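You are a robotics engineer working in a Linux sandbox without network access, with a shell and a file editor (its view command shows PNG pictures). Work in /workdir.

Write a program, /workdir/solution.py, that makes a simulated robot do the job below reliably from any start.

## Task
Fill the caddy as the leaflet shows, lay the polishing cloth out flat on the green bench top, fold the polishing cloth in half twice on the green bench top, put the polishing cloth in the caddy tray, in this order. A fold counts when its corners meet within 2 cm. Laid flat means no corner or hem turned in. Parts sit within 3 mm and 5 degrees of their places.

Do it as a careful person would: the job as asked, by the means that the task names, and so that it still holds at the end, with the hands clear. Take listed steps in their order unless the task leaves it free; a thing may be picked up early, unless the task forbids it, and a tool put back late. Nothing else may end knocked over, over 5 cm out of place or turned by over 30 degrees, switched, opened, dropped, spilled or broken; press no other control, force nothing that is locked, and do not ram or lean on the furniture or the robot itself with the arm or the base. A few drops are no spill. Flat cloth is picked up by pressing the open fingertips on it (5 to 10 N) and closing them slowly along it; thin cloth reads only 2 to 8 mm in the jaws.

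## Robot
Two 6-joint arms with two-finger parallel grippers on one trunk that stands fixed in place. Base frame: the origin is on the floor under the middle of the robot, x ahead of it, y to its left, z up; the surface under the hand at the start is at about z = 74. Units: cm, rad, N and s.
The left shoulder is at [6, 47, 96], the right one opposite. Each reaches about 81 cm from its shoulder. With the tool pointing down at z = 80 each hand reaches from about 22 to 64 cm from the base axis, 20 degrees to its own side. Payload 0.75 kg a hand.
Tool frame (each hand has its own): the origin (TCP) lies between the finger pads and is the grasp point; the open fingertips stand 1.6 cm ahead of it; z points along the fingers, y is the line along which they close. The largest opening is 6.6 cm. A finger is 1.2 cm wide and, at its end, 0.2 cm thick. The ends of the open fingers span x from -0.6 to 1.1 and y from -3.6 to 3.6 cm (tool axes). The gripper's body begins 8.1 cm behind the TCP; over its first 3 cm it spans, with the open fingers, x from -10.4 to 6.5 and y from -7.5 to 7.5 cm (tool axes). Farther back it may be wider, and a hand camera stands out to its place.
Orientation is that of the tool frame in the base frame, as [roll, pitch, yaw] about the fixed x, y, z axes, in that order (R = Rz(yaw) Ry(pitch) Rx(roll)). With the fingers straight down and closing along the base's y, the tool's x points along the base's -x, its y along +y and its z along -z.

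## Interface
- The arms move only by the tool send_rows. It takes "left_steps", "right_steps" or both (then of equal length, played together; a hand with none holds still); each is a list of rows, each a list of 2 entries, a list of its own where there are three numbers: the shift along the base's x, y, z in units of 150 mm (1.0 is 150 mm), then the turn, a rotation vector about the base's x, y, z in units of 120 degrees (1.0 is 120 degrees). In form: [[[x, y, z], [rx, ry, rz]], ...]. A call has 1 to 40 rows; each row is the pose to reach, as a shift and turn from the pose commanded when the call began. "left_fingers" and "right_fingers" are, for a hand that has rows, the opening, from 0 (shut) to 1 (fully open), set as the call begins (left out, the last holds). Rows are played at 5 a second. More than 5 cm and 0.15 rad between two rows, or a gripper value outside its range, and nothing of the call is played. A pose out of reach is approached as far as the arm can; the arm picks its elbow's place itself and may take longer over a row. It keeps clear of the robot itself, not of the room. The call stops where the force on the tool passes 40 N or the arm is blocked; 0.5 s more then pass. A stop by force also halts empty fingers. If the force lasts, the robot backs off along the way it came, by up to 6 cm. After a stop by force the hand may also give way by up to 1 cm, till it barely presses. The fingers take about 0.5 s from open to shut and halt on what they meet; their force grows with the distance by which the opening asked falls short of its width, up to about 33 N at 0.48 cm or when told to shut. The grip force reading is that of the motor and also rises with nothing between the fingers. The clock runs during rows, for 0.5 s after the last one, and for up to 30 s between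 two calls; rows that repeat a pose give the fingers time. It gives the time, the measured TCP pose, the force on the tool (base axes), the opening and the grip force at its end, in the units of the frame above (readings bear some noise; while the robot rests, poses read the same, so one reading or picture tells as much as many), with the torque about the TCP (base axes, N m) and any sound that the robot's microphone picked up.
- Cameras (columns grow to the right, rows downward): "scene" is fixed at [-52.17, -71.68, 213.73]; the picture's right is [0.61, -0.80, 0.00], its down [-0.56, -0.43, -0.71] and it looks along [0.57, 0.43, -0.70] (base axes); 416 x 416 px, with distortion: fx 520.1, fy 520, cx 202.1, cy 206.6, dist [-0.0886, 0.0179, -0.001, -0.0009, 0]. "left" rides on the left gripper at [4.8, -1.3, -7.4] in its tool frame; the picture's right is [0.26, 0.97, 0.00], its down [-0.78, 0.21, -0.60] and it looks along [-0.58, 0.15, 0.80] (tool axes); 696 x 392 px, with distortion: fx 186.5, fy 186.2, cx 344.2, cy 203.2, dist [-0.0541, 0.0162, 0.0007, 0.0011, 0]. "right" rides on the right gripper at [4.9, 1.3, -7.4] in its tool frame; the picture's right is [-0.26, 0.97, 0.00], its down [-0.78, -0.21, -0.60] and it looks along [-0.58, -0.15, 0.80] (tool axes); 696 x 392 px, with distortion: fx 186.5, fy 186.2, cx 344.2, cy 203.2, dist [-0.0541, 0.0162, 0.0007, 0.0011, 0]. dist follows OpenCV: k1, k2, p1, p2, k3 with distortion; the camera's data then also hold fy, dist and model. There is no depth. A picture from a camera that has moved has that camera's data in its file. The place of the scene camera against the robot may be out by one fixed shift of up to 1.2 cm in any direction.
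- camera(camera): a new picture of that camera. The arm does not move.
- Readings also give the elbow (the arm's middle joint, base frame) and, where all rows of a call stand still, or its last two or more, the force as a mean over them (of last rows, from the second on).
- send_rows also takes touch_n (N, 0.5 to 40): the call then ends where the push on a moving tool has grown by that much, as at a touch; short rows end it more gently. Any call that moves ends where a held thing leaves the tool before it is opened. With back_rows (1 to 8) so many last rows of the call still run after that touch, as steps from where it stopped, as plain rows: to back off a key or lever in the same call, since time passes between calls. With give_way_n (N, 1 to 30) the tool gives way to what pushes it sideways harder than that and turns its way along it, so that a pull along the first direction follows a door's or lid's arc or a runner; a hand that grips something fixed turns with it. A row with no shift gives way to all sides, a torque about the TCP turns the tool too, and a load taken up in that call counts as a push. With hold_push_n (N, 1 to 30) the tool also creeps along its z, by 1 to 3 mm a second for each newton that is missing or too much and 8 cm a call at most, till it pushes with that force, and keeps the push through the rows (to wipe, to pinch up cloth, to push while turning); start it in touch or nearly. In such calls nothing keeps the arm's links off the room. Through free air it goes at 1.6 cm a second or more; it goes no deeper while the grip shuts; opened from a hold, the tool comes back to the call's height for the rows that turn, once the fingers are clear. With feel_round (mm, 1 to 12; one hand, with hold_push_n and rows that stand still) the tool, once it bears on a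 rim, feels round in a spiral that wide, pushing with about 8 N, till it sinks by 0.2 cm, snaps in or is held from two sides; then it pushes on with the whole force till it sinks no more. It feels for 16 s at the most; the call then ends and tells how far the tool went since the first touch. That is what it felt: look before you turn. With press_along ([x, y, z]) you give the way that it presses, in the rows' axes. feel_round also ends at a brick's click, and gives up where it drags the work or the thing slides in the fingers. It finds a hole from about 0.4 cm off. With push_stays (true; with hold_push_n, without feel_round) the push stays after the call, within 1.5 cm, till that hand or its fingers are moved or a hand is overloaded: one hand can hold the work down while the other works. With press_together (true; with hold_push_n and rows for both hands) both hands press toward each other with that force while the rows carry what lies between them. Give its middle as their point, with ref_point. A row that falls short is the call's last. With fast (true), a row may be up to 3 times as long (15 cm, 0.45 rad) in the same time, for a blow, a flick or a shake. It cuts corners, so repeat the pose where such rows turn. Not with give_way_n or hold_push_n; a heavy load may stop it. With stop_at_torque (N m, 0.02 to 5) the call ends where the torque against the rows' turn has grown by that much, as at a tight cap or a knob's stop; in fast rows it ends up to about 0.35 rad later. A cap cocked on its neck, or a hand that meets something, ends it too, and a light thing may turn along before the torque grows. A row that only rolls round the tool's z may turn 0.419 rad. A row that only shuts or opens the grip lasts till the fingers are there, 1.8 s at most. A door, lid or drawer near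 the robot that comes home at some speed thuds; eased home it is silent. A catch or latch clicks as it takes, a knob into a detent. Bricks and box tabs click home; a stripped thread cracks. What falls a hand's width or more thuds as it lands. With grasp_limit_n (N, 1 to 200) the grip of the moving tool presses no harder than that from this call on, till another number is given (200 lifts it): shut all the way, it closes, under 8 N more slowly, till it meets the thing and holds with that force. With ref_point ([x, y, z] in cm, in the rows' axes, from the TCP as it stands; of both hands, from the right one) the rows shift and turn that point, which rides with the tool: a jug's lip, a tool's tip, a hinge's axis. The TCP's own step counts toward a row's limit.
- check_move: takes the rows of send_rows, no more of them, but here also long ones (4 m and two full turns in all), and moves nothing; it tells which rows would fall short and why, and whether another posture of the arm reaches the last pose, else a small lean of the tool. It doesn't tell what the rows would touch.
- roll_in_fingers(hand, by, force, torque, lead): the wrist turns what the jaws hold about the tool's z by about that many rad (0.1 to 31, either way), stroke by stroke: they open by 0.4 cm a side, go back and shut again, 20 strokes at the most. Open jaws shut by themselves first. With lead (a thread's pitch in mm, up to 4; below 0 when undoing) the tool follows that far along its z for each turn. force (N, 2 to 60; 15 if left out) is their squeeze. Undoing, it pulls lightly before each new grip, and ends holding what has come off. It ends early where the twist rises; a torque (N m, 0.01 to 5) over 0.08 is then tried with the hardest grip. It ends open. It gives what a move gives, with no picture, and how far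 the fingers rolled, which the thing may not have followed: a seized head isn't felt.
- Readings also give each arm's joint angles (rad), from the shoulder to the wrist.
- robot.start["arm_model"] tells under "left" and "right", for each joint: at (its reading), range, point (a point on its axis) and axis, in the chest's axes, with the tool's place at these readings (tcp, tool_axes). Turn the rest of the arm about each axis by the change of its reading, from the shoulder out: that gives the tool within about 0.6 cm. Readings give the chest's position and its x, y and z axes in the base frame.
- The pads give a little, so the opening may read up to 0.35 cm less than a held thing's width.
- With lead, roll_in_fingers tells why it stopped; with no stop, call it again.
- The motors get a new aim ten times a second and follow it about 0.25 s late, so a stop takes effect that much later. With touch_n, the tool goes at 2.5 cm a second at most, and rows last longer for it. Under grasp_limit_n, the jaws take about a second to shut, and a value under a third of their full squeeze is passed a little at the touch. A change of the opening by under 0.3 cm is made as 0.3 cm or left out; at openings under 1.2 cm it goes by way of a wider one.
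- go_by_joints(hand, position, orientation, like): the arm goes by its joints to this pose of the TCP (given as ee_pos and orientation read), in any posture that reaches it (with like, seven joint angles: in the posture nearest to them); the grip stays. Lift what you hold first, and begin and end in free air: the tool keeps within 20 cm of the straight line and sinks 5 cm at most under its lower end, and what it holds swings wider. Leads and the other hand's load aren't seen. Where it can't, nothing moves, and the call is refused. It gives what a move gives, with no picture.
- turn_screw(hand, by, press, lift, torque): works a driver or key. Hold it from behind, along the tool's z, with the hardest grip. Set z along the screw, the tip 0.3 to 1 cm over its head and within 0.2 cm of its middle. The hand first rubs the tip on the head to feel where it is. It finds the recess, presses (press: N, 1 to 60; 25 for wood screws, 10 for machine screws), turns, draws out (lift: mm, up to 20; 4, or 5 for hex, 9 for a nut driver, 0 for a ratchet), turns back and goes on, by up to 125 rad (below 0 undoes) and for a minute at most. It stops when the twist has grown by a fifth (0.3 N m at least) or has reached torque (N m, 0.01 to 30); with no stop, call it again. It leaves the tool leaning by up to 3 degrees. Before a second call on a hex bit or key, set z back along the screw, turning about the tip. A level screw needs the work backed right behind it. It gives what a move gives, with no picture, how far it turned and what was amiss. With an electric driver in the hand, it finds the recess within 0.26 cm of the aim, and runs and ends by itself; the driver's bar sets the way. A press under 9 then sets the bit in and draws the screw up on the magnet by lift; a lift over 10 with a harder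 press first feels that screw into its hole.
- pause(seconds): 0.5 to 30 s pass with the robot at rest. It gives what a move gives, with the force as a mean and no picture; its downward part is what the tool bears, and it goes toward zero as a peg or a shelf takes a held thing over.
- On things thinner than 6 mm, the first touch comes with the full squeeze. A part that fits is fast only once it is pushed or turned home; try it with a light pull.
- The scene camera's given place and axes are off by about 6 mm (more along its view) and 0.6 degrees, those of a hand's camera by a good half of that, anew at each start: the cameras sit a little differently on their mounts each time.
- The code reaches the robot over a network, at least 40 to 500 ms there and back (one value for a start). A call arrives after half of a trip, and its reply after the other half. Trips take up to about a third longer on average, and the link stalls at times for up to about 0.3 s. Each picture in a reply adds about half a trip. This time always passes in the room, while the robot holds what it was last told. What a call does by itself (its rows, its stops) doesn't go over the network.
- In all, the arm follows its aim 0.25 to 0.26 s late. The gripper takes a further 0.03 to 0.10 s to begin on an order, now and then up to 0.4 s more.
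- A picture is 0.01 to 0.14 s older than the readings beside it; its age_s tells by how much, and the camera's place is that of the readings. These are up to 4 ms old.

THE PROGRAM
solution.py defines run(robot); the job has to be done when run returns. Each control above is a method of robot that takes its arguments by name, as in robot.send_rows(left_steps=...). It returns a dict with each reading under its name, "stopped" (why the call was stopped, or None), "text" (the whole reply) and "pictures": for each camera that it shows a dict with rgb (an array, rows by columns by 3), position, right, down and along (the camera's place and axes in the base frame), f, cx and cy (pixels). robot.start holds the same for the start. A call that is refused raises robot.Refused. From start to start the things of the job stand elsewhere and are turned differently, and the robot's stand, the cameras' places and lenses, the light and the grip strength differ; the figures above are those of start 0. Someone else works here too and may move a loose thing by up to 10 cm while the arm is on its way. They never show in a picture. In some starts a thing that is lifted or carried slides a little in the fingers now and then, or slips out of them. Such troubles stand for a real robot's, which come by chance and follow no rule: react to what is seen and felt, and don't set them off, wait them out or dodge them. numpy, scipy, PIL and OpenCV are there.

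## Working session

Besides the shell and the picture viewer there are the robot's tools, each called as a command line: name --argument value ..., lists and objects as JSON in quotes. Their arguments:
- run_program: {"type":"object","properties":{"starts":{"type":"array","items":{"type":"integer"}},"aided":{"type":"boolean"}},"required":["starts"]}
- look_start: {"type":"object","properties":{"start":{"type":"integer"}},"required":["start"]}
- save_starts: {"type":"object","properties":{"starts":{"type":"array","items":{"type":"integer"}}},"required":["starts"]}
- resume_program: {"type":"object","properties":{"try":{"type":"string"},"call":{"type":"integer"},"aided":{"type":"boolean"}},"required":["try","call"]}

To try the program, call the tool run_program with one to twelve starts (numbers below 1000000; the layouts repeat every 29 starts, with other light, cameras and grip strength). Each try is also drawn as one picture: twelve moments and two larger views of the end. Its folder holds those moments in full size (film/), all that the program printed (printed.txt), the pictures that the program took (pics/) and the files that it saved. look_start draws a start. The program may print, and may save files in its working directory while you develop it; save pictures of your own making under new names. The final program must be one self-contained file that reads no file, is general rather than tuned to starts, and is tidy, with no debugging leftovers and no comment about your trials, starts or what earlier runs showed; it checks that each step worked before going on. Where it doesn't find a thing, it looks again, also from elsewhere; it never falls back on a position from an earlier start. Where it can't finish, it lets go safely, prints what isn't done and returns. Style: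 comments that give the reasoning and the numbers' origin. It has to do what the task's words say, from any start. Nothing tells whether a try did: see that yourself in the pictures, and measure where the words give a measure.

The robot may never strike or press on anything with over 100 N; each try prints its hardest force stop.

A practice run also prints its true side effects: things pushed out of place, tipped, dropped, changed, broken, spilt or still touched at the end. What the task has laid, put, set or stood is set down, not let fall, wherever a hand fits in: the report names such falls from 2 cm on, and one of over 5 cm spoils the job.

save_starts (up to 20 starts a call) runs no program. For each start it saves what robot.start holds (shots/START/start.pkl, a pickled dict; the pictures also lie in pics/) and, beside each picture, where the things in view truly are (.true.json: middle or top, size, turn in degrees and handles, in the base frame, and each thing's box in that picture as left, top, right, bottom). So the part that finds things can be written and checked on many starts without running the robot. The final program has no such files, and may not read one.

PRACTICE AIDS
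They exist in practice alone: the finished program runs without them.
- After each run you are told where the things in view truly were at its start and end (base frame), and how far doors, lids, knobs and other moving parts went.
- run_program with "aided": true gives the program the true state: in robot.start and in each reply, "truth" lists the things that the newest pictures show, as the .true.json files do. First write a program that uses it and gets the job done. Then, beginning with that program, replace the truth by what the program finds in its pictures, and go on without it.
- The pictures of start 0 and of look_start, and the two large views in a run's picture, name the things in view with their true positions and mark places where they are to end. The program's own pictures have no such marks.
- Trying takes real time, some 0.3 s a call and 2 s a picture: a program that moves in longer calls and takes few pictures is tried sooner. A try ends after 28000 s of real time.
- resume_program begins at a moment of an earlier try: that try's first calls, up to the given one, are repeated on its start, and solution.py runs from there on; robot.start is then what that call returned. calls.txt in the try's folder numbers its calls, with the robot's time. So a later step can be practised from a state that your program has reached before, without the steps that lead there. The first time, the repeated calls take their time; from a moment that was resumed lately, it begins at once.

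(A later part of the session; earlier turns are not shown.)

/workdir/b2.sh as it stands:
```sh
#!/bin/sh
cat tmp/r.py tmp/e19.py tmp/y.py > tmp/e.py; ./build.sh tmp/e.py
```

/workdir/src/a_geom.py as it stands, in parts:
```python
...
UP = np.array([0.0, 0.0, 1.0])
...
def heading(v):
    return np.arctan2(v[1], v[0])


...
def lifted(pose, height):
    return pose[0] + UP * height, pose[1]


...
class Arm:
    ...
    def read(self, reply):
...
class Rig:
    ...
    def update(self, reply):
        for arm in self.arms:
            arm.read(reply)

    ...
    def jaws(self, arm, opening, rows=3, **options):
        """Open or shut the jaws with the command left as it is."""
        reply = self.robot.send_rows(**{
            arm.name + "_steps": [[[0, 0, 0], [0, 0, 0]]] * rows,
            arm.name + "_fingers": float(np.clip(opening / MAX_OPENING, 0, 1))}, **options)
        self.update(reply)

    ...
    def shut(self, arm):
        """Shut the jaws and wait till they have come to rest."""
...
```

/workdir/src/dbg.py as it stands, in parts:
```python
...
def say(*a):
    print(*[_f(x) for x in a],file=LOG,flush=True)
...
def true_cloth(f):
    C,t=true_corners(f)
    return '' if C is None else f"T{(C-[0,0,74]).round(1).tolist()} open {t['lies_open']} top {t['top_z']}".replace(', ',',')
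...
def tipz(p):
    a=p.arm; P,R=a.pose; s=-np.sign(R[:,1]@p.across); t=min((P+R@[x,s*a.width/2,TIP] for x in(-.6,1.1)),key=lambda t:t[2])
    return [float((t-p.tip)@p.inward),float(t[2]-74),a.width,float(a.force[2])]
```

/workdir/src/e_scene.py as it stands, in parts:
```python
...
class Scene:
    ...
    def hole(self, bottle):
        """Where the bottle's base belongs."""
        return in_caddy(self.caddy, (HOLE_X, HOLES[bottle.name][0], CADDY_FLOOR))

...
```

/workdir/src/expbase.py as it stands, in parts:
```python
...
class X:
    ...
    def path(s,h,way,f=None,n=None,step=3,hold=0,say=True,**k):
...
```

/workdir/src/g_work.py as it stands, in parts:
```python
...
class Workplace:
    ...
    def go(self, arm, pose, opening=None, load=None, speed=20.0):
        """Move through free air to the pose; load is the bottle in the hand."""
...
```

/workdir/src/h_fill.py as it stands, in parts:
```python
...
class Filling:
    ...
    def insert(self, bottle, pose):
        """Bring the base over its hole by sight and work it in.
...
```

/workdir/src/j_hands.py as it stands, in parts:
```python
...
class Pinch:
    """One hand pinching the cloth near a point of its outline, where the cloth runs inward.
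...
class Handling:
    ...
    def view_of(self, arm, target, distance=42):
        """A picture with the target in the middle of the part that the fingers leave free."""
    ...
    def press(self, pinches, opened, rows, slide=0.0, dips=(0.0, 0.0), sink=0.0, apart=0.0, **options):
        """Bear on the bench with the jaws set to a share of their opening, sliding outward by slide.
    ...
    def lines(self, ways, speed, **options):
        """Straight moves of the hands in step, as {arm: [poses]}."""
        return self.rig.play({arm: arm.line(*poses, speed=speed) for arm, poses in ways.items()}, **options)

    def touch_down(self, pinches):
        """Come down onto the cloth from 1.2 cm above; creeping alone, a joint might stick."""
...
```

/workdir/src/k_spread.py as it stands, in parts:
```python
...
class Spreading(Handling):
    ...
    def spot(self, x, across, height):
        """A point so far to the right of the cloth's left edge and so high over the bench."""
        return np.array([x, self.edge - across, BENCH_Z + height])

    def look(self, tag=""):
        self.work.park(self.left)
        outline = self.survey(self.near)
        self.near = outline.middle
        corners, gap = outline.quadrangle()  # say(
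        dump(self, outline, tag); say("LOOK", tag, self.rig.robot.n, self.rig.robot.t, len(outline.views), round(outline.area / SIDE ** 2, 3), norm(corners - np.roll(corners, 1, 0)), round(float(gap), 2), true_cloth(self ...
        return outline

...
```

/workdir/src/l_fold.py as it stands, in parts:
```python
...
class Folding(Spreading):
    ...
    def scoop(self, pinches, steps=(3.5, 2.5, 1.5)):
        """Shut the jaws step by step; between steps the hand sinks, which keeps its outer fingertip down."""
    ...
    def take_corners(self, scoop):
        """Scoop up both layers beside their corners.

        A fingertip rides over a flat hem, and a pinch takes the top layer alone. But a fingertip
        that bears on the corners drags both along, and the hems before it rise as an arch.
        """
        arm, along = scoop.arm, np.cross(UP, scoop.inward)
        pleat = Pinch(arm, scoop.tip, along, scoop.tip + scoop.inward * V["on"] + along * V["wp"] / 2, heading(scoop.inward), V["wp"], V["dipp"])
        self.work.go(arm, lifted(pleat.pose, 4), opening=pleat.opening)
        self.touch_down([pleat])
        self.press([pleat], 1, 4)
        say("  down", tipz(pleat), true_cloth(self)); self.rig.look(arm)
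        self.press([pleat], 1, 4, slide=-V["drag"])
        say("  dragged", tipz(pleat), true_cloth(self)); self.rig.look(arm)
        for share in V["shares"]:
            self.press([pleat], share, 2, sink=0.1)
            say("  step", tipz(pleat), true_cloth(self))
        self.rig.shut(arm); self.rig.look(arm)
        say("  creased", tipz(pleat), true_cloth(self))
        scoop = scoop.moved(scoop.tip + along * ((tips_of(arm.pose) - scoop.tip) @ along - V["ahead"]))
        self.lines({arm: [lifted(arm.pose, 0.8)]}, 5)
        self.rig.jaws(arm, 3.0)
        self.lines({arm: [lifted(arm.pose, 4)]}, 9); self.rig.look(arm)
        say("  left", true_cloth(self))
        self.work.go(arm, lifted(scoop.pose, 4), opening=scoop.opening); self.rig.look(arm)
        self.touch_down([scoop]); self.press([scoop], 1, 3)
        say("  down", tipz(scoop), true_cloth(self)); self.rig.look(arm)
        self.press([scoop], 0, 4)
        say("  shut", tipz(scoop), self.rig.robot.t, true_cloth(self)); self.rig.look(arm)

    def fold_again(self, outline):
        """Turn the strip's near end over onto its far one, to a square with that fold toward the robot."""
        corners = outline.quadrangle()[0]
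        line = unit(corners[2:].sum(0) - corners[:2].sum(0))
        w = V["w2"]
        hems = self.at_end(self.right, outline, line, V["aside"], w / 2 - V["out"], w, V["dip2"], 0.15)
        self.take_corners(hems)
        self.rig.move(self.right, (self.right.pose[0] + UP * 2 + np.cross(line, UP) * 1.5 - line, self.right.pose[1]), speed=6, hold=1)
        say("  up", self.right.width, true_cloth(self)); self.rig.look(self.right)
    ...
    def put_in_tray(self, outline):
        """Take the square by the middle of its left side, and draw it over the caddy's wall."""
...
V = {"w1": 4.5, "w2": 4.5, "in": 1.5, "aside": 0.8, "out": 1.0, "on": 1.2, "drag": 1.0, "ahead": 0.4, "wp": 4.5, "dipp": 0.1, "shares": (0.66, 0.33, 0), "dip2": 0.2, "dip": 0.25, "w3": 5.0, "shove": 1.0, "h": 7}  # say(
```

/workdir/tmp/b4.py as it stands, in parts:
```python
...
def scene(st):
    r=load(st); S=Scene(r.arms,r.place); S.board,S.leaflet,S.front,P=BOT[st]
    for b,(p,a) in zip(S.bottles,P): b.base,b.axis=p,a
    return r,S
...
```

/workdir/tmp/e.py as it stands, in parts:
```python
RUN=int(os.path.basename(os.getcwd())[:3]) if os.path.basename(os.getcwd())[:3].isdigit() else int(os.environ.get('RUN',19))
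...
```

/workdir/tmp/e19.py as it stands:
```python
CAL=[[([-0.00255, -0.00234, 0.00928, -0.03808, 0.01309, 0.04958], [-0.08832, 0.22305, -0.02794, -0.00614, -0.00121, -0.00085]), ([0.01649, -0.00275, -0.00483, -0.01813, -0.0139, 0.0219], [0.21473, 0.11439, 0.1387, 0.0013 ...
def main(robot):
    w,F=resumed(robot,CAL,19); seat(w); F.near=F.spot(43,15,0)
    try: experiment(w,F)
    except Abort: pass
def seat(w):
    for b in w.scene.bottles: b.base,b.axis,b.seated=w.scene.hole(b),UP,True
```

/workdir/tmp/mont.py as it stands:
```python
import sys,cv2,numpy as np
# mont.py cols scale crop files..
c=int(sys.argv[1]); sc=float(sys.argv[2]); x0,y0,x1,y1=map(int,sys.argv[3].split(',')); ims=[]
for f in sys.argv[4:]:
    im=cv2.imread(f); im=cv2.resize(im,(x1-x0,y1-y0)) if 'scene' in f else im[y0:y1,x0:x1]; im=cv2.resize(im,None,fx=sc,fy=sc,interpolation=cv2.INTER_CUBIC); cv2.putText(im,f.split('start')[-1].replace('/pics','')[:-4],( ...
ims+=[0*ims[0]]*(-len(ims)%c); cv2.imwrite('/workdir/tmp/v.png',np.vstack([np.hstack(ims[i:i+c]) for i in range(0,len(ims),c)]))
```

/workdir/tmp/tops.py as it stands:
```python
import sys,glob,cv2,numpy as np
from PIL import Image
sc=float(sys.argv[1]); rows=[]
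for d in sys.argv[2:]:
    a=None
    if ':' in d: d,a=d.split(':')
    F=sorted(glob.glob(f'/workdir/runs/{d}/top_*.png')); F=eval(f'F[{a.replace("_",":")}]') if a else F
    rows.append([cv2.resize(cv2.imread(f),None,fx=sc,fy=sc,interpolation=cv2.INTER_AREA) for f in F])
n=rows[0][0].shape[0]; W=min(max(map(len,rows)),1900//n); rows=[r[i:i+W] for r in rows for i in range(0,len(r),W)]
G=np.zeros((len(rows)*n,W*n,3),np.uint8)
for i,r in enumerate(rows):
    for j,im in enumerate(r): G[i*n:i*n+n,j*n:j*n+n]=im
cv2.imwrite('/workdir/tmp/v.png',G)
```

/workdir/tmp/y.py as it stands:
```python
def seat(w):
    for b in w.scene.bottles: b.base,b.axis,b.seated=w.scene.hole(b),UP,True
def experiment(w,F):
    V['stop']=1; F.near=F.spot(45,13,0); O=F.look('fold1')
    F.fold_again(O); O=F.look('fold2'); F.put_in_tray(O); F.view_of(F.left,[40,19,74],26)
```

```bash
cd /workdir; python3 - <<'E'
import re
s=open('src/l_fold.py').read()
a=s.index('        arm, along = scoop.arm, np.cross(UP, scoop.inward)'); b=s.index('    def fold_again')
s=s[:a]+'''        arm, along = scoop.arm, np.cross(UP, scoop.inward)
        pleat = Pinch(arm, scoop.tip, along, scoop.tip + scoop.inward * V["on"] + along * (V["wp"] / 2 + V["side"] - V["aside"]), heading(scoop.inward), V["wp"], V["dipp"])
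        self.work.go(arm, lifted(pleat.pose, 4), opening=pleat.opening)
        self.touch_down([pleat])
        self.press([pleat], 1, 3)
        say("  down", tipz(pleat), true_cloth(self))
        self.press([pleat], 1, 4, slide=-V["drag"])
        say("  dragged", tipz(pleat), true_cloth(self))
        for share in V["shares"]:
            self.press([pleat], share, 2, sink=0.1)
            say("  step", tipz(pleat), true_cloth(self))
        self.rig.look(arm)
        if V["squeeze"]:
            self.lines({arm: [lifted(arm.pose, 0.3)]}, 5); self.rig.shut(arm); self.rig.look(arm)
            say("  creased", tipz(pleat), true_cloth(self))
            self.rig.jaws(arm, 3.0)
        self.lines({arm: [lifted(arm.pose, 4)]}, 7)
        say("  left", true_cloth(self))
        self.work.go(arm, lifted(scoop.pose, 4), opening=scoop.opening); self.rig.look(arm)
        self.touch_down([scoop]); self.press([scoop], 1, 3)
        say("  down", tipz(scoop), true_cloth(self)); self.rig.look(arm)
        self.press([scoop], 0, 4)
        say("  shut", tipz(scoop), self.rig.robot.t, true_cloth(self)); self.rig.look(arm)

'''+s[b:]
open('src/l_fold.py','w').write(s)
open('tmp/y.py','w').write('''def seat(w):
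    for b in w.scene.bottles: b.base,b.axis,b.seated=w.scene.hole(b),UP,True
def experiment(w,F):
    V.update(side=1.4,on=1.0,wp=4.0,drag=1.0,aside=3.0,squeeze=0)
    V.update({42:dict(shares=(.66,.3)),43:dict(shares=(.66,.36),squeeze=1,aside=3.4),44:dict(shares=(),drag=4.0,wp=6.0,dipp=.25,aside=4.0)}[RUN])
    V['stop']=1; F.near=F.spot(45,13,0); O=F.look('fold1')
    F.fold_again(O); O=F.look('fold2'); F.put_in_tray(O); F.view_of(F.left,[40,19,74],26)
''')
E
./b2.sh; cd tmp; RUN=42 python3 -c "import sys; sys.path.insert(0,'..'); import solution; print('ok')"
```

```text
ok
```

resume_program --try "034_start482" --call 149 --aided true

```text
start 482: the program ran to its end; ended at 398 s after 31 calls; force stops 0; side effects: polishing cloth is still touched; picture: runs/042_start482/film.png
truly, at the start (base frame, cm): lemon oil bottle middle [50.4, 42.7, 79.9], turned 168.0 degrees; paste wax jar middle [51.6, 35.4, 78.2], turned -148.0 degrees; nut lubricant stick middle [36.6, 48.6, 75.0], turned -3.0 degrees; lacquer gloss bottle middle [57.1, 50.9, 75.6], turned 176.0 degrees; string cleaner bottle middle [66.1, 36.6, 76.6], turned 118.0 degrees; polishing cloth middle [43.0, -33.9, 76.1], its own corners [[38.2, -29.5, 74.1], [34.2, -37.4, 74.4], [49.4, -34.6, 74.1], [48.4, -23.7, 74.1]], 21% lying open; green bench top top [64.8, -1.5, 74.0], turned 90.0 degrees; caddy tray top [40.3, 19.0, 74.6], turned -90.0 degrees; care caddy middle [44.3, 19.0, 75.6], turned -90.0 degrees; brown work board middle [45.9, 38.4, 74.6], turned -94.0 degrees; caddy leaflet middle [78.0, 25.5, 87.3], turned -92.0 degrees
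truly, at the end (base frame, cm): lemon oil bottle middle [50.4, 42.7, 79.9], turned 168.0 degrees; paste wax jar middle [51.6, 35.4, 78.2], turned -148.0 degrees; nut lubricant stick middle [36.6, 48.6, 75.0], turned -3.0 degrees; lacquer gloss bottle middle [57.1, 50.9, 75.6], turned 176.0 degrees; string cleaner bottle middle [66.1, 36.6, 76.6], turned 118.0 degrees; polishing cloth middle [43.5, -12.7, 74.4], its own corners [[59.7, -18.1, 74.2], [29.0, -20.5, 76.8], [29.3, -21.1, 77.5], [59.4, -19.4, 74.2]], 49% lying open; green bench top top [64.8, -1.5, 74.0], turned 90.0 degrees; caddy tray top [40.3, 19.0, 74.6], turned -90.0 degrees; brown work board middle [45.9, 38.4, 74.6], turned -94.0 degrees; care caddy middle [44.3, 19.0, 75.6], turned -90.0 degrees
```

resume_program --try "034_start482" --call 149 --aided true

```text
start 482: the program ran to its end; ended at 403 s after 36 calls; force stops 0; side effects: polishing cloth is still touched; picture: runs/043_start482/film.png
truly, at the start (base frame, cm): lemon oil bottle middle [50.4, 42.7, 79.9], turned 168.0 degrees; paste wax jar middle [51.6, 35.4, 78.2], turned -148.0 degrees; nut lubricant stick middle [36.6, 48.6, 75.0], turned -3.0 degrees; lacquer gloss bottle middle [57.1, 50.9, 75.6], turned 176.0 degrees; string cleaner bottle middle [66.1, 36.6, 76.6], turned 118.0 degrees; polishing cloth middle [43.0, -33.9, 76.1], its own corners [[38.2, -29.5, 74.1], [34.2, -37.4, 74.4], [49.4, -34.6, 74.1], [48.4, -23.7, 74.1]], 21% lying open; green bench top top [64.8, -1.5, 74.0], turned 90.0 degrees; caddy tray top [40.3, 19.0, 74.6], turned -90.0 degrees; care caddy middle [44.3, 19.0, 75.6], turned -90.0 degrees; brown work board middle [45.9, 38.4, 74.6], turned -94.0 degrees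; caddy leaflet middle [78.0, 25.5, 87.3], turned -92.0 degrees
truly, at the end (base frame, cm): lemon oil bottle middle [50.4, 42.7, 79.9], turned 168.0 degrees; paste wax jar middle [51.6, 35.4, 78.2], turned -148.0 degrees; nut lubricant stick middle [36.6, 48.6, 75.0], turned -3.0 degrees; lacquer gloss bottle middle [57.1, 50.9, 75.6], turned 176.0 degrees; string cleaner bottle middle [66.1, 36.6, 76.6], turned 118.0 degrees; polishing cloth middle [44.0, -12.3, 74.4], its own corners [[60.2, -18.0, 74.2], [29.4, -19.0, 76.9], [29.1, -19.5, 77.5], [59.9, -19.3, 74.3]], 50% lying open; green bench top top [64.8, -1.5, 74.0], turned 90.0 degrees; caddy tray top [40.3, 19.0, 74.6], turned -90.0 degrees; brown work board middle [45.9, 38.4, 74.6], turned -94.0 degrees; care caddy middle [44.3, 19.0, 75.6], turned -90.0 degrees
```

resume_program --try "034_start482" --call 149 --aided true

```text
start 482: the program ran to its end; ended at 394 s after 29 calls; force stops 0; side effects: polishing cloth is still touched; picture: runs/044_start482/film.png
truly, at the start (base frame, cm): lemon oil bottle middle [50.4, 42.7, 79.9], turned 168.0 degrees; paste wax jar middle [51.6, 35.4, 78.2], turned -148.0 degrees; nut lubricant stick middle [36.6, 48.6, 75.0], turned -3.0 degrees; lacquer gloss bottle middle [57.1, 50.9, 75.6], turned 176.0 degrees; string cleaner bottle middle [66.1, 36.6, 76.6], turned 118.0 degrees; polishing cloth middle [43.0, -33.9, 76.1], its own corners [[38.2, -29.5, 74.1], [34.2, -37.4, 74.4], [49.4, -34.6, 74.1], [48.4, -23.7, 74.1]], 21% lying open; green bench top top [64.8, -1.5, 74.0], turned 90.0 degrees; caddy tray top [40.3, 19.0, 74.6], turned -90.0 degrees; care caddy middle [44.3, 19.0, 75.6], turned -90.0 degrees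; brown work board middle [45.9, 38.4, 74.6], turned -94.0 degrees; caddy leaflet middle [78.0, 25.5, 87.3], turned -92.0 degrees
truly, at the end (base frame, cm): lemon oil bottle middle [50.4, 42.7, 79.9], turned 168.0 degrees; paste wax jar middle [51.6, 35.4, 78.2], turned -148.0 degrees; nut lubricant stick middle [36.6, 48.6, 75.0], turned -3.0 degrees; lacquer gloss bottle middle [57.1, 50.9, 75.6], turned 176.0 degrees; string cleaner bottle middle [66.1, 36.6, 76.6], turned 118.0 degrees; polishing cloth middle [43.7, -11.5, 74.4], its own corners [[59.8, -17.9, 74.2], [28.7, -18.4, 76.4], [29.2, -18.8, 77.1], [59.3, -19.1, 74.3]], 50% lying open; green bench top top [64.8, -1.5, 74.0], turned 90.0 degrees; caddy tray top [40.3, 19.0, 74.6], turned -90.0 degrees; brown work board middle [45.9, 38.4, 74.6], turned -94.0 degrees; care caddy middle [44.3, 19.0, 75.6], turned -90.0 degrees
```

```bash
cd /workdir; for r in 042 043 044; do echo $r; grep -v LOOK runs/$r*/log.txt | sed -E 's/T\[\[[^]]*\],(\[[^]]*\],\[[^]]*\]),\[[^]]*\]\]/\1/' | cut -c1-150; ls runs/$r*/pics/*.png | xargs -n1 basename | tr '\n' ' '; done
```

```text
042
  end right 9 [0.4, -0.4] 0.9800000190734863 [30.63, -15.09, 74.2] 8.59 [0.95, 0.45, 2.09, -0.17, 0.36, 2.6]
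  down [-1.43, 0.4, 4.07, 10.8] [29.9,-17.4,0.0],[29.8,-17.6,0.1] open 0.51 top 75.6
  dragged [-0.55, 0.42, 4.07, 9.1] [30.3,-16.5,0.0],[30.2,-16.7,0.1] open 0.5 top 75.6
  step [0.23, 0.4, 2.52, 13.0] [30.3,-15.7,0.0],[30.2,-15.9,0.1] open 0.49 top 75.8
  step [1.03, 0.42, 1.18, 11.4] [30.3,-15.3,0.0],[30.2,-15.4,0.1] open 0.49 top 76.0
  left [29.9,-13.7,1.5],[29.7,-13.8,1.8] open 0.46 top 79.0
  down [-0.97, 0.16, 4.51, 9.3] [29.9,-17.6,0.1],[29.7,-18.2,0.1] open 0.5 top 75.7
  shut [1.26, 0.57, 0.26, 9.9] 396.0 [30.4,-17.9,1.3],[30.5,-18.5,2.1] open 0.5 top 76.1
  up 0.26 [29.4,-20.0,2.8],[29.7,-20.6,3.5] open 0.49 top 77.5
185_right.png 186_left.png 187_right.png 190_right.png 192_right.png 194_right.png 204_right.png 207_right.png 214_right.png 216_right.png 218_right.png 043
  end right 9 [0.4, -0.4] 0.9700000286102295 [30.64, -14.72, 74.2] 8.59 [0.96, 0.46, 2.08, -0.17, 0.37, 2.6]
  down [-2.01, 0.38, 4.03, 10.7] [29.8,-17.4,0.0],[29.8,-17.7,0.1] open 0.51 top 75.6
  dragged [-1.66, 0.41, 4.11, 10.8] [30.0,-17.1,0.0],[29.8,-17.3,0.1] open 0.51 top 75.6
  step [-0.91, 0.4, 2.66, 10.5] [29.9,-16.3,0.0],[29.8,-16.5,0.1] open 0.51 top 75.6
  step [-0.16, 0.4, 1.29, 12.7] [30.0,-16.0,0.0],[29.8,-15.8,0.1] open 0.49 top 75.6
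  creased [0.58, 0.54, 0.26, -0.4] [30.0,-16.0,0.1],[29.7,-15.5,0.2] open 0.49 top 75.7
  left [29.9,-17.3,0.1],[29.5,-16.9,0.2] open 0.5 top 75.7
  down [-0.94, 0.14, 4.55, 6.4] [29.9,-17.3,0.1],[29.5,-17.4,0.2] open 0.5 top 75.6
  shut [1.3, 0.4, 0.22, 8.0] 400.9 [30.5,-16.5,1.2],[30.1,-16.9,1.7] open 0.5 top 75.7
  up 0.22 [29.9,-18.5,2.9],[29.5,-19.0,3.5] open 0.5 top 77.5
185_right.png 186_left.png 187_right.png 190_right.png 192_right.png 194_right.png 204_right.png 208_right.png 212_right.png 219_right.png 221_right.png 223_right.png 044
  end right 9 [0.4, -0.4] 0.9800000190734863 [30.64, -14.09, 74.2] 8.59 [0.97, 0.47, 2.06, -0.17, 0.38, 2.61]
  down [-2.33, 0.43, 6.03, 9.0] [29.9,-17.3,0.0],[29.8,-17.5,0.1] open 0.51 top 75.6
  dragged [1.4, 0.47, 6.07, 9.2] [30.7,-13.5,0.0],[30.6,-13.8,0.1] open 0.48 top 76.3
  left [29.8,-15.1,0.1],[29.5,-14.7,0.1] open 0.49 top 76.4
  down [-1.01, 0.14, 4.51, 11.7] [29.8,-15.7,0.1],[29.4,-15.7,0.3] open 0.5 top 75.8
  shut [1.49, 0.78, 0.26, 10.8] 392.0 [30.4,-15.5,1.2],[30.8,-16.0,1.9] open 0.49 top 75.9
  up 0.26 [29.1,-17.9,2.3],[29.6,-18.3,3.1] open 0.5 top 77.1
185_right.png 186_left.png 187_right.png 190_right.png 192_right.png 194_right.png 202_right.png 205_right.png 211_right.png 213_right.png 216_right.png 
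```

```bash
cd /workdir; python3 tmp/mont.py 4 1.3 230,110,480,330 runs/042*/pics/{207,214,216,218}_right.png runs/043*/pics/{212,219,221,223}_right.png runs/044*/pics/{205,211,213,216}_right.png
```

```text
(no output)
```

View /workdir/tmp/v.png

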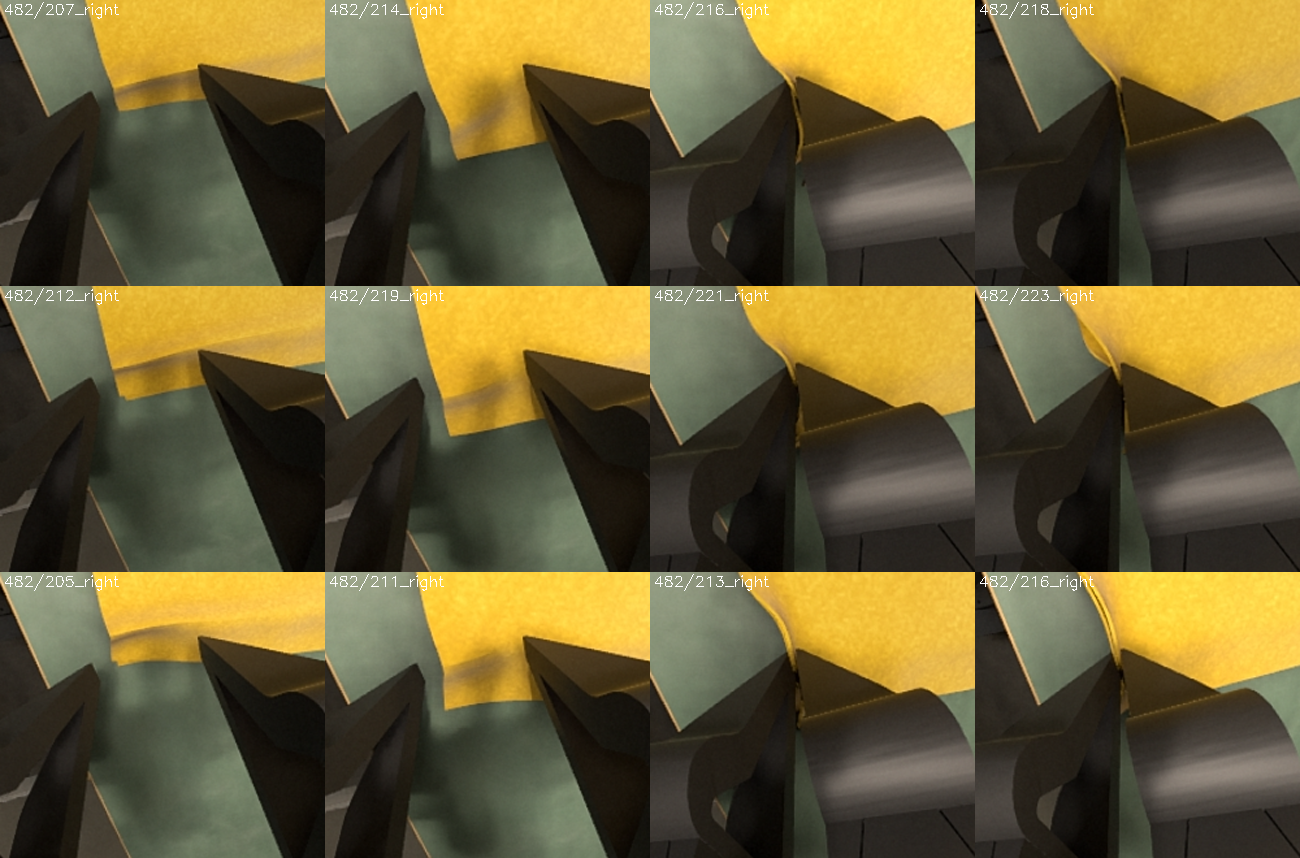

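```bash
cd /workdir
for s in 493 494 495 496 502; do echo == $s; grep -E "LOOK|TROUBLE|HANG|APEX" runs/033_start$s/log.txt | sed -E 's/T\[\[.*//' | cut -c1-100; done; grep -h "LOOK fold2" runs/03[24]*/log.txt runs/040*/log.txt | cut -c1-220; grep -n -i "force\|stopped" runs/033_start{492,498,503}/log.txt | cut -c1-200 | head
```

```text
== 493
LOOK heap 21 58.8 1 0.24 [13.03, 20.5, 19.49, 11.85] 4.92 
HANG left 35 95.9 22.01 [36.43, 2.96, 107.2] 
HANG left 42 111.0 20.79 [36.42, 1.48, 97.2] 
HANG right 58 153.1 34.81 [38.68, -5.23, 96.4] 
HANG left 74 193.7 36.86 [38.8, 5.22, 95.2] 
APEX 0 86 228.5 
LOOK open_out 106 280.1 3 0.77 [21.71, 32.0, 28.74, 28.94] 1.66 
LOOK lay_flat 139 358.1 2 0.91 [30.63, 31.78, 26.89, 30.13] 1.27 
LOOK lay_flat 171 434.7 3 0.92 [29.44, 31.11, 29.09, 30.13] 1.44 
LOOK lay_flat 203 512.3 3 0.92 [30.25, 30.91, 28.5, 30.29] 1.12 
== 494
LOOK heap 21 54.5 1 0.24 [11.54, 17.38, 21.74, 13.97] 3.83 
HANG left 35 88.0 28.48 [43.9, -1.54, 102.0] 
HANG right 51 125.0 39.27 [40.41, -7.21, 91.6] 
APEX 0 63 161.0 
APEX 9 78 188.1 
LOOK open_out 96 227.3 1 0.6 [23.02, 24.72, 24.57, 25.29] 1.57 
LOOK turn_round 146 332.1 3 0.8 [24.03, 34.69, 30.52, 25.01] 2.68 
HANG left 161 367.2 30.09 [36.45, -3.39, 100.4] 
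HANG right 177 406.8 40.95 [36.29, 0.2, 90.4] 
APEX 0 189 442.2 
LOOK open_out 209 489.6 3 0.68 [23.61, 27.82, 32.8, 21.55] 2.58 
LOOK turn_round 236 553.2 2 0.78 [25.25, 31.01, 24.73, 30.8] 1.28 
== 495
LOOK heap 23 57.6 1 0.22 [5.11, 16.35, 18.95, 22.8] 3.34 
HANG left 36 94.3 29.3 [41.59, -0.03, 100.0] 
HANG right 52 130.3 34.52 [32.12, 3.48, 96.4] 
HANG left 68 166.5 35.75 [37.94, 7.42, 95.6] 
APEX 0 80 198.1 
LOOK open_out 100 245.6 3 0.44 [32.42, 4.85, 28.69, 26.23] 1.93 
HANG left 114 281.4 40.96 [38.88, -4.7, 88.0] 
APEX 0 126 312.9 
LOOK open_out 146 354.9 3 0.84 [26.29, 31.09, 26.83, 30.37] 0.88 
LOOK lay_flat 182 424.8 3 1.0 [31.47, 31.53, 31.46, 30.85] 0.53 
TROUBLE fold1 the hands were stopped: stopped in row 4 (left hand): the held thing left the tool; th
LOOK trouble 207 482.0 1 0.17 [13.67, 9.5, 16.67, 14.71] 2.86 
== 496
LOOK heap 21 59.1 1 0.25 [15.36, 17.88, 18.08, 12.43] 3.42 
HANG left 37 102.4 30.17 [44.41, -0.95, 99.2] 
HANG right 54 144.2 39.06 [37.36, -2.49, 92.4] 
APEX 0 66 178.8 
APEX 9 100 241.6 
APEX 6.5 123 292.1 
TROUBLE open_out the hands can't reach the cloth
LOOK let_go 132 320.6 1 0.18 [17.24, 12.05, 13.39, 12.44] 2.32 
HANG left 147 357.2 27.38 [35.15, 4.6, 103.6] 
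HANG left 154 372.5 26.5 [33.82, 2.04, 90.8] 
HANG right 170 415.2 39.94 [39.54, 2.99, 91.6] 
APEX 0 182 452.7 
APEX 9 200 486.6 
LOOK open_out 218 533.7 1 0.35 [32.01, 19.03, 16.01, 14.25] 3.75 
== 502
LOOK heap 23 55.9 2 0.25 [16.97, 14.18, 19.48, 16.66] 5.92 
HANG left 39 91.6 26.01 [36.7, 5.85, 104.0] 
HANG left 46 104.8 26.05 [34.5, 2.88, 92.0] 
HANG right 62 140.1 31.19 [31.89, -2.84, 100.4] 
HANG left 78 180.2 31.61 [33.76, 1.04, 100.0] 
HANG left 92 206.1 30.42 [31.62, 1.99, 100.0] 
HANG left 106 236.2 32.28 [34.35, -1.08, 98.4] 
HANG left 120 263.7 30.83 [31.2, 0.75, 100.4] 
TROUBLE open_out two opposite corners were not found
LOOK let_go 138 310.2 1 0.14 [12.85, 12.99, 10.62, 12.67] 2.01 
HANG left 153 346.9 29.21 [34.7, 3.59, 101.6] 
HANG right 169 386.1 40.35 [35.75, 1.87, 91.2] 
TROUBLE open_out the hands were stopped: stopped in row 16 (left hand): the held thing left the tool
LOOK let_go 185 430.0 1 0.2 [15.87, 15.53, 14.13, 12.14] 2.41 
LOOK fold2 76 426.6 1 0.26 [16.68, 15.94, 14.78, 16.03] 1.16 T[[48.8,1.5,0.5],[51.4,0.2,0.5],[49.6,1.2,1.8],[49.2,1.2,0.4]] open 0.26 top 75.9
LOOK fold2 73 427.9 1 0.28 [17.08, 16.8, 17.59, 15.81] 1.68 T[[50.0,-16.0,0.2],[34.4,-3.0,0.3],[53.5,-16.1,1.2],[49.1,-17.5,0.1]] open 0.27 top 77.2
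LOOK fold2 55 442.9 1 0.27 [16.11, 16.14, 15.77, 16.39] 0.83 T[[50.6,-13.8,0.3],[36.1,-2.1,1.8],[50.7,-15.8,1.3],[50.2,-15.3,0.1]] open 0.27 top 77.9
```

```bash
cd /workdir; python3 tmp/tops.py 0.75 runs/033_start493 runs/033_start494 runs/033_start495 runs/033_start496 runs/033_start502; cat tmp/e7.py tmp/x.py | head -60; cat tmp/e18.py; cat src/g_work.py
```

```text
def main(robot):
    import os; say(os.getcwd())
    w=Workplace(robot); w.get_acquainted(); say('acq',robot.t,w.scene.caddy,[b.name for b in w.scene.known()])
    pickle.dump(([(a.offsets,a.mount) for a in w.rig.arms],w.scene.caddy,w.scene.board,w.scene.leaflet,w.scene.front),open('cal.pkl','wb'))
    Filling(w).run(); w.park(w.left); say('done',robot.t); print('done',robot.t,NTROUBLE[0])
import os
START=int(os.getcwd().split('start')[-1].split('_')[0]) if 'start' in os.getcwd() else 0
D=np.radians
def quick(robot):
    """calibration only"""
    w=Workplace(robot); place=w.find_caddy(); w.scene=Scene(w.rig.arms,place); c=Calibration(w.rig.arms,place)
    w.calibrate(w.left,c); w.park(w.left); w.calibrate(w.right,c); w.scene.front=24.8
    pickle.dump(([(a.offsets,a.mount) for a in w.rig.arms],w.scene.caddy,None,None,24.8),open('cal.pkl','wb'))
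    return w
def corners(w,tag=''):
    r=w.rig.robot; t=r.truth('polishing'); c=r.truth('care caddy')['centre']
    C=in_caddy(w.scene.caddy,np.array(t['own_corners'])-[c[0],c[1],74]); say('  T',tag,r.n,round(r.t),C.round(1).tolist(),t['lies_open'],t['top_z']); return C,t
Z=[[[0,0,0],[0,0,0]]]
def seat(w):
    for b in w.scene.bottles: b.base,b.axis,b.seated=w.scene.hole(b),UP,True
def main(robot):
    w=quick(robot); seat(w); F=Folding(w); LIMIT[0]=500
    V.update(w1=(4.5,3.2)[START%2],drag=(3,5)[START//2%2],**[dict(dip=.28,steps=()),dict(dip=.28,steps=(3.2,1.8)),dict(dip=.18,steps=(3.5,2.5,1.5))][START%3]); say('V',V)
    try: O=F.spread(F.look('heap'))
    except Abort: return
    say('FLAT',robot.n,robot.t)
    for step,tag,lo,hi in((F.fold_once,'fold1',.42,.58),(F.fold_again,'fold2',.2,.33),(F.put_in_tray,'',0,0)):
        for k in range(2):
            area=O.area
            try: step(O); break
            except Trouble as t:
                say('TROUBLE',tag,t); F.let_go(); O=F.look('trouble')
                if k or abs(O.area/area-1)>.06 or robot.t>660: return
        if tag:
            O=F.look(tag)
            if not lo<O.area/SIDE**2<hi: return
    w.park(w.right); F.view_of(F.left,[40,w.scene.caddy[1],74],26); say('END',robot.n,robot.t,true_cloth(F))


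# ---------------------------------------------------------------- getting to know the workplace

# Views as the point looked at (from the caddy's middle), the distance, the heading (degrees off
# the bearing from the shoulder), the tilt and the roll. Those of the caddy differ in every joint,
# so that the calibration can tell the joints' errors apart.
CADDY_VIEWS = {
    "left": [((4, 0), 26, 0, 10, 0), ((4, 0), 22, 0, 28, 60), ((8, 0), 17, 0, 20, -70),
             ((4, 0), 22, -69, 25, 0), ((4, 0), 22, 57, 25, 0)],
    "right": [((4, 0), 38, 0, 50, 0), ((4, 0), 34, -17, 48, 60), ((4, 0), 34, 11, 48, -60)]}
BOARD_VIEWS = [((16, 16), 24, 12, 18, 0), ((10, 22), 23, -63, 25, 0), ((-9, 22), 23, -78, 15, 0),
               ((-9, 22), 23, 90, 20, 0), ((8, 24), 23, 65, 25, 0)]
WIDER_VIEWS = [((14, 38), 24, 30, 22, 0), ((-4, 42), 24, 0, 15, 0), ((-4, 40), 24, -70, 22, 0),
               ((20, 4), 22, 20, 30, 0), ((14, -20), 28, 0, 42, 0), ((-6, -22), 26, 0, 35, 0),
               ((-12, 4), 22, 60, 15, 0)]
ABOVE_ALL = BENCH_Z + 17              # the TCP is clear of every bottle at this height


class Workplace:
    """The rig, and what its cameras have found out about the arms and the bench."""

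    def __init__(self, robot):
        self.rig = Rig(robot)
        self.left, self.right = self.rig.arms
        self.scene = None

    def go(self, arm, pose, opening=None, load=None, speed=20.0):
        """Move through free air to the pose; load is the bottle in the hand."""
        balls = hand_balls(max(arm.width, opening or 0))
        if load:
            balls = np.vstack([balls, load.balls()])
        poses = self.scene.route(arm, pose, balls, load) if self.scene else [pose]
        stopped = self.rig.swing(arm, *poses, opening=opening, speed=speed, hold=2)
        if stopped and norm(arm.pose[0] - pose[0]) > 1.5:
            raise Trouble(f"the {arm.name} hand was stopped on its way: {stopped}")

    def park(self, arm):
        """Bring a hand up and to its own side, out of the other's way."""
        self.go(arm, (arm.shoulder + [30, 8 * arm.side, 4], tool(0.25 * arm.side)))

    def views(self, arm, table):
        """The pictures from those of a table's views that the arm reaches, one at a time."""
        for (dx, dy), distance, turn, tilt, roll in table:
            target = at_height(self.scene.caddy[:2] + [dx, dy], BENCH_Z + 2)
            pose = aimed(target, distance, arm.bearing(target) + np.radians(turn), tilt, roll)
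            if arm.reaches(pose):
                self.go(arm, pose, opening=0, speed=24)
                yield self.rig.look(arm)

    def find_caddy(self):
        """The caddy's rough place, from the first pictures and as many more as it takes."""
        pictures = self.rig.robot.start["pictures"]
        views = [View(pictures["scene"])] + [View(pictures[arm.name], arm) for arm in self.rig.arms]
        self.park(self.right)
        for y, enough in ((None, 0.75), (22, 0.55), (5, 0.5), (45, 0.3)):
            if y:
                self.go(self.left, aimed([45, y, BENCH_Z], 30, self.left.bearing([45, y, 0]), 12), opening=0)
                views.append(self.rig.look(self.left))
            place, score = match_caddy(views)
            if score > enough:
                return place
        raise Trouble("the caddy was not found")

    def get_acquainted(self):
        """Find the caddy, calibrate both arms on it, then find the bottles."""
        self.scene = Scene(self.rig.arms, self.find_caddy())
        calibration = Calibration(self.rig.arms, self.scene.caddy)
        views = self.calibrate(self.left, calibration) + list(self.views(self.left, BOARD_VIEWS))
        self.park(self.left)
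        self.calibrate(self.right, calibration)
        self.park(self.right)
        for view in views:
            view.refresh()
        self.find_bottles(views)

    def calibrate(self, arm, calibration):
        views, used = [], 0
        for view in self.views(arm, CADDY_VIEWS[arm.name] * 2):
            views.append(view)
            used += calibration.add(view)
            self.scene.caddy = calibration.place
            if used == len(CADDY_VIEWS[arm.name]):
                break
        if used < 2:
            raise Trouble(f"the {arm.name} camera didn't make out the caddy")
        return views

    def caddy_in(self, view, reaches, spread):
        """The caddy's origin and rotation as this view shows them, and how many edge points fit."""
        (p, axes), _, count = register(view, self.scene.caddy, reaches, spread, self.scene.known())
        rot = view.pose[1] @ axes.T
        say("  count", count)
        return view.pose[0] - rot @ p, rot, count

    def look_again(self):
        """Find everything anew, after something has turned out not to be where it was."""
        scene = self.scene
        views = list(self.views(self.left, CADDY_VIEWS["left"][:1]))
        scene.caddy = match_caddy(views + [self.rig.look()])[0]
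        views += self.views(self.left, CADDY_VIEWS["left"][1:])
        scene.caddy = match_caddy(views)[0]
        for bottle in scene.bottles:
            bottle.base = scene.hole(bottle) if bottle.seated else None
        poses = [self.caddy_in(view, (8, 5, 3, 2.5), (1.0, 0.03)) for view in views]
        places = [[*p[:2], heading(rot[:, 0])] for p, rot, count in poses if count >= 35]
        if not places:
            raise Trouble("the caddy was not found again")
        scene.caddy = np.median(places, axis=0)
        self.find_bottles(views + list(self.views(self.left, BOARD_VIEWS)))

    def find_bottles(self, views):
        """Find the bottles in the views, with more views and farther afield if one is missing."""
        scene = self.scene
        scene.find_furniture(views)
        for bottle in scene.bottles:
            bottle.base, bottle.axis = scene.hole(bottle), UP
            bottle.seated = bottle.seated and bottle.sits_in_hole(views)
            bottle.base = bottle.base if bottle.seated else None
        for span, least in (((-16, 45), 0.5), ((-42, 60), 0.3)):
            # The white stick is the hardest to tell, so the others are ruled out first.
            missing = sorted((b for b in scene.bottles if b.base is None), key=lambda b: b.colour is None)
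            if missing and least < 0.5:
                views = views + list(self.views(self.left, WIDER_VIEWS))
            for bottle in missing:
                if bottle.search(views, np.arange(20, 80, 0.9), scene.caddy[1] + np.arange(*span, 0.9)) < least:
                    bottle.base = None
                else:
                    bottle.straighten()Traceback (most recent call last):
  File "/workdir/tmp/tops.py", line 9, in <module>
    n=rows[0][0].shape[0]; W=min(max(map(len,rows)),1900//n); rows=[r[i:i+W] for r in rows for i in range(0,len(r),W)]
      ~~~~~~~^^^
IndexError: list index out of range
```

View /workdir/tmp/v.png

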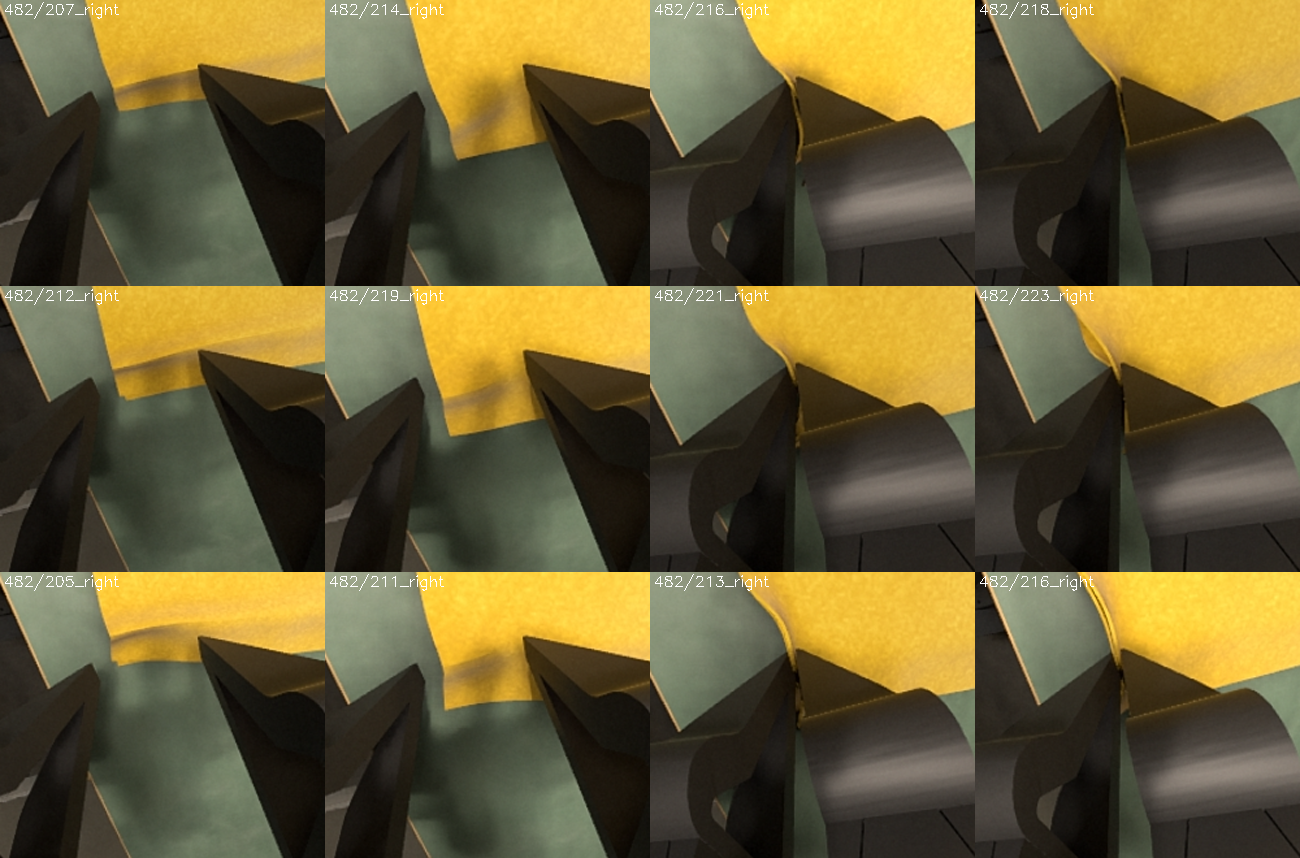

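```bash
cd /workdir; cat tmp/tops.py | head -8; python3 tmp/tops.py 0.75 033_start493 033_start494 033_start495 033_start496; grep -E "near|laid|undone" runs/033_start493/log.txt | cut -c1-200; grep -il "passes 40\|force" runs/033_start{492,498,503}/calls.txt; grep -h "stopped" runs/033_start*/calls.txt | cut -c1-200 | head
```

```text
import sys,glob,cv2,numpy as np
from PIL import Image
sc=float(sys.argv[1]); rows=[]
for d in sys.argv[2:]:
    a=None
    if ':' in d: d,a=d.split(':')
    F=sorted(glob.glob(f'/workdir/runs/{d}/top_*.png')); F=eval(f'F[{a.replace("_",":")}]') if a else F
    rows.append([cv2.resize(cv2.imread(f),None,fx=sc,fy=sc,interpolation=cv2.INTER_AREA) for f in F])
  near [[2.28, 'c0 [-1.7, 2.8]', -73], [2.27, 'c1 [-1.6, -0.2]', 33]] 11.87
  laid T[[51.5,2.3,6.8],[53.9,-22.7,3.2],[27.1,-26.9,0.1],[30.3,4.0,0.1]] open 0.75 top 82.5
  near [[0.64, 'c3 [-0.8, 0.3]', -53], [0.56, 'c2 [-1.0, 0.4]', 39]] 30.95
  laid T[[59.7,3.7,0.8],[60.5,-27.2,0.1],[36.0,-28.5,3.8],[33.1,3.1,4.4]] open 0.81 top 81.3
  undone [[[0.39, 0.37, -0.22], 4.37], [[0.65, -0.11, 0.02], 4.44]]
  near [[1.01, 'c3 [-1.1, 0.3]', -35], [0.44, 'c2 [-3.8, -0.0]', 45]] 31.1
  laid T[[59.5,0.7,0.7],[57.3,-30.3,0.1],[34.6,-27.9,2.5],[33.8,3.0,4.4]] open 0.78 top 81.5
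  undone [[[1.09, 0.63, -0.17], 4.33], [[0.53, -0.31, 0.11], 4.29]]
  near [[1.46, 'c3 [-0.8, 0.3]', -41], [0.67, 'c2 [-2.4, 0.7]', 34]] 30.39
  laid T[[59.9,0.9,0.5],[57.5,-30.2,0.1],[35.9,-27.0,2.7],[34.3,3.5,4.2]] open 0.8 top 81.3
  undone [[[1.53, 0.42, -0.18], 4.37], [[0.92, -0.52, 0.11], 4.33]]
```

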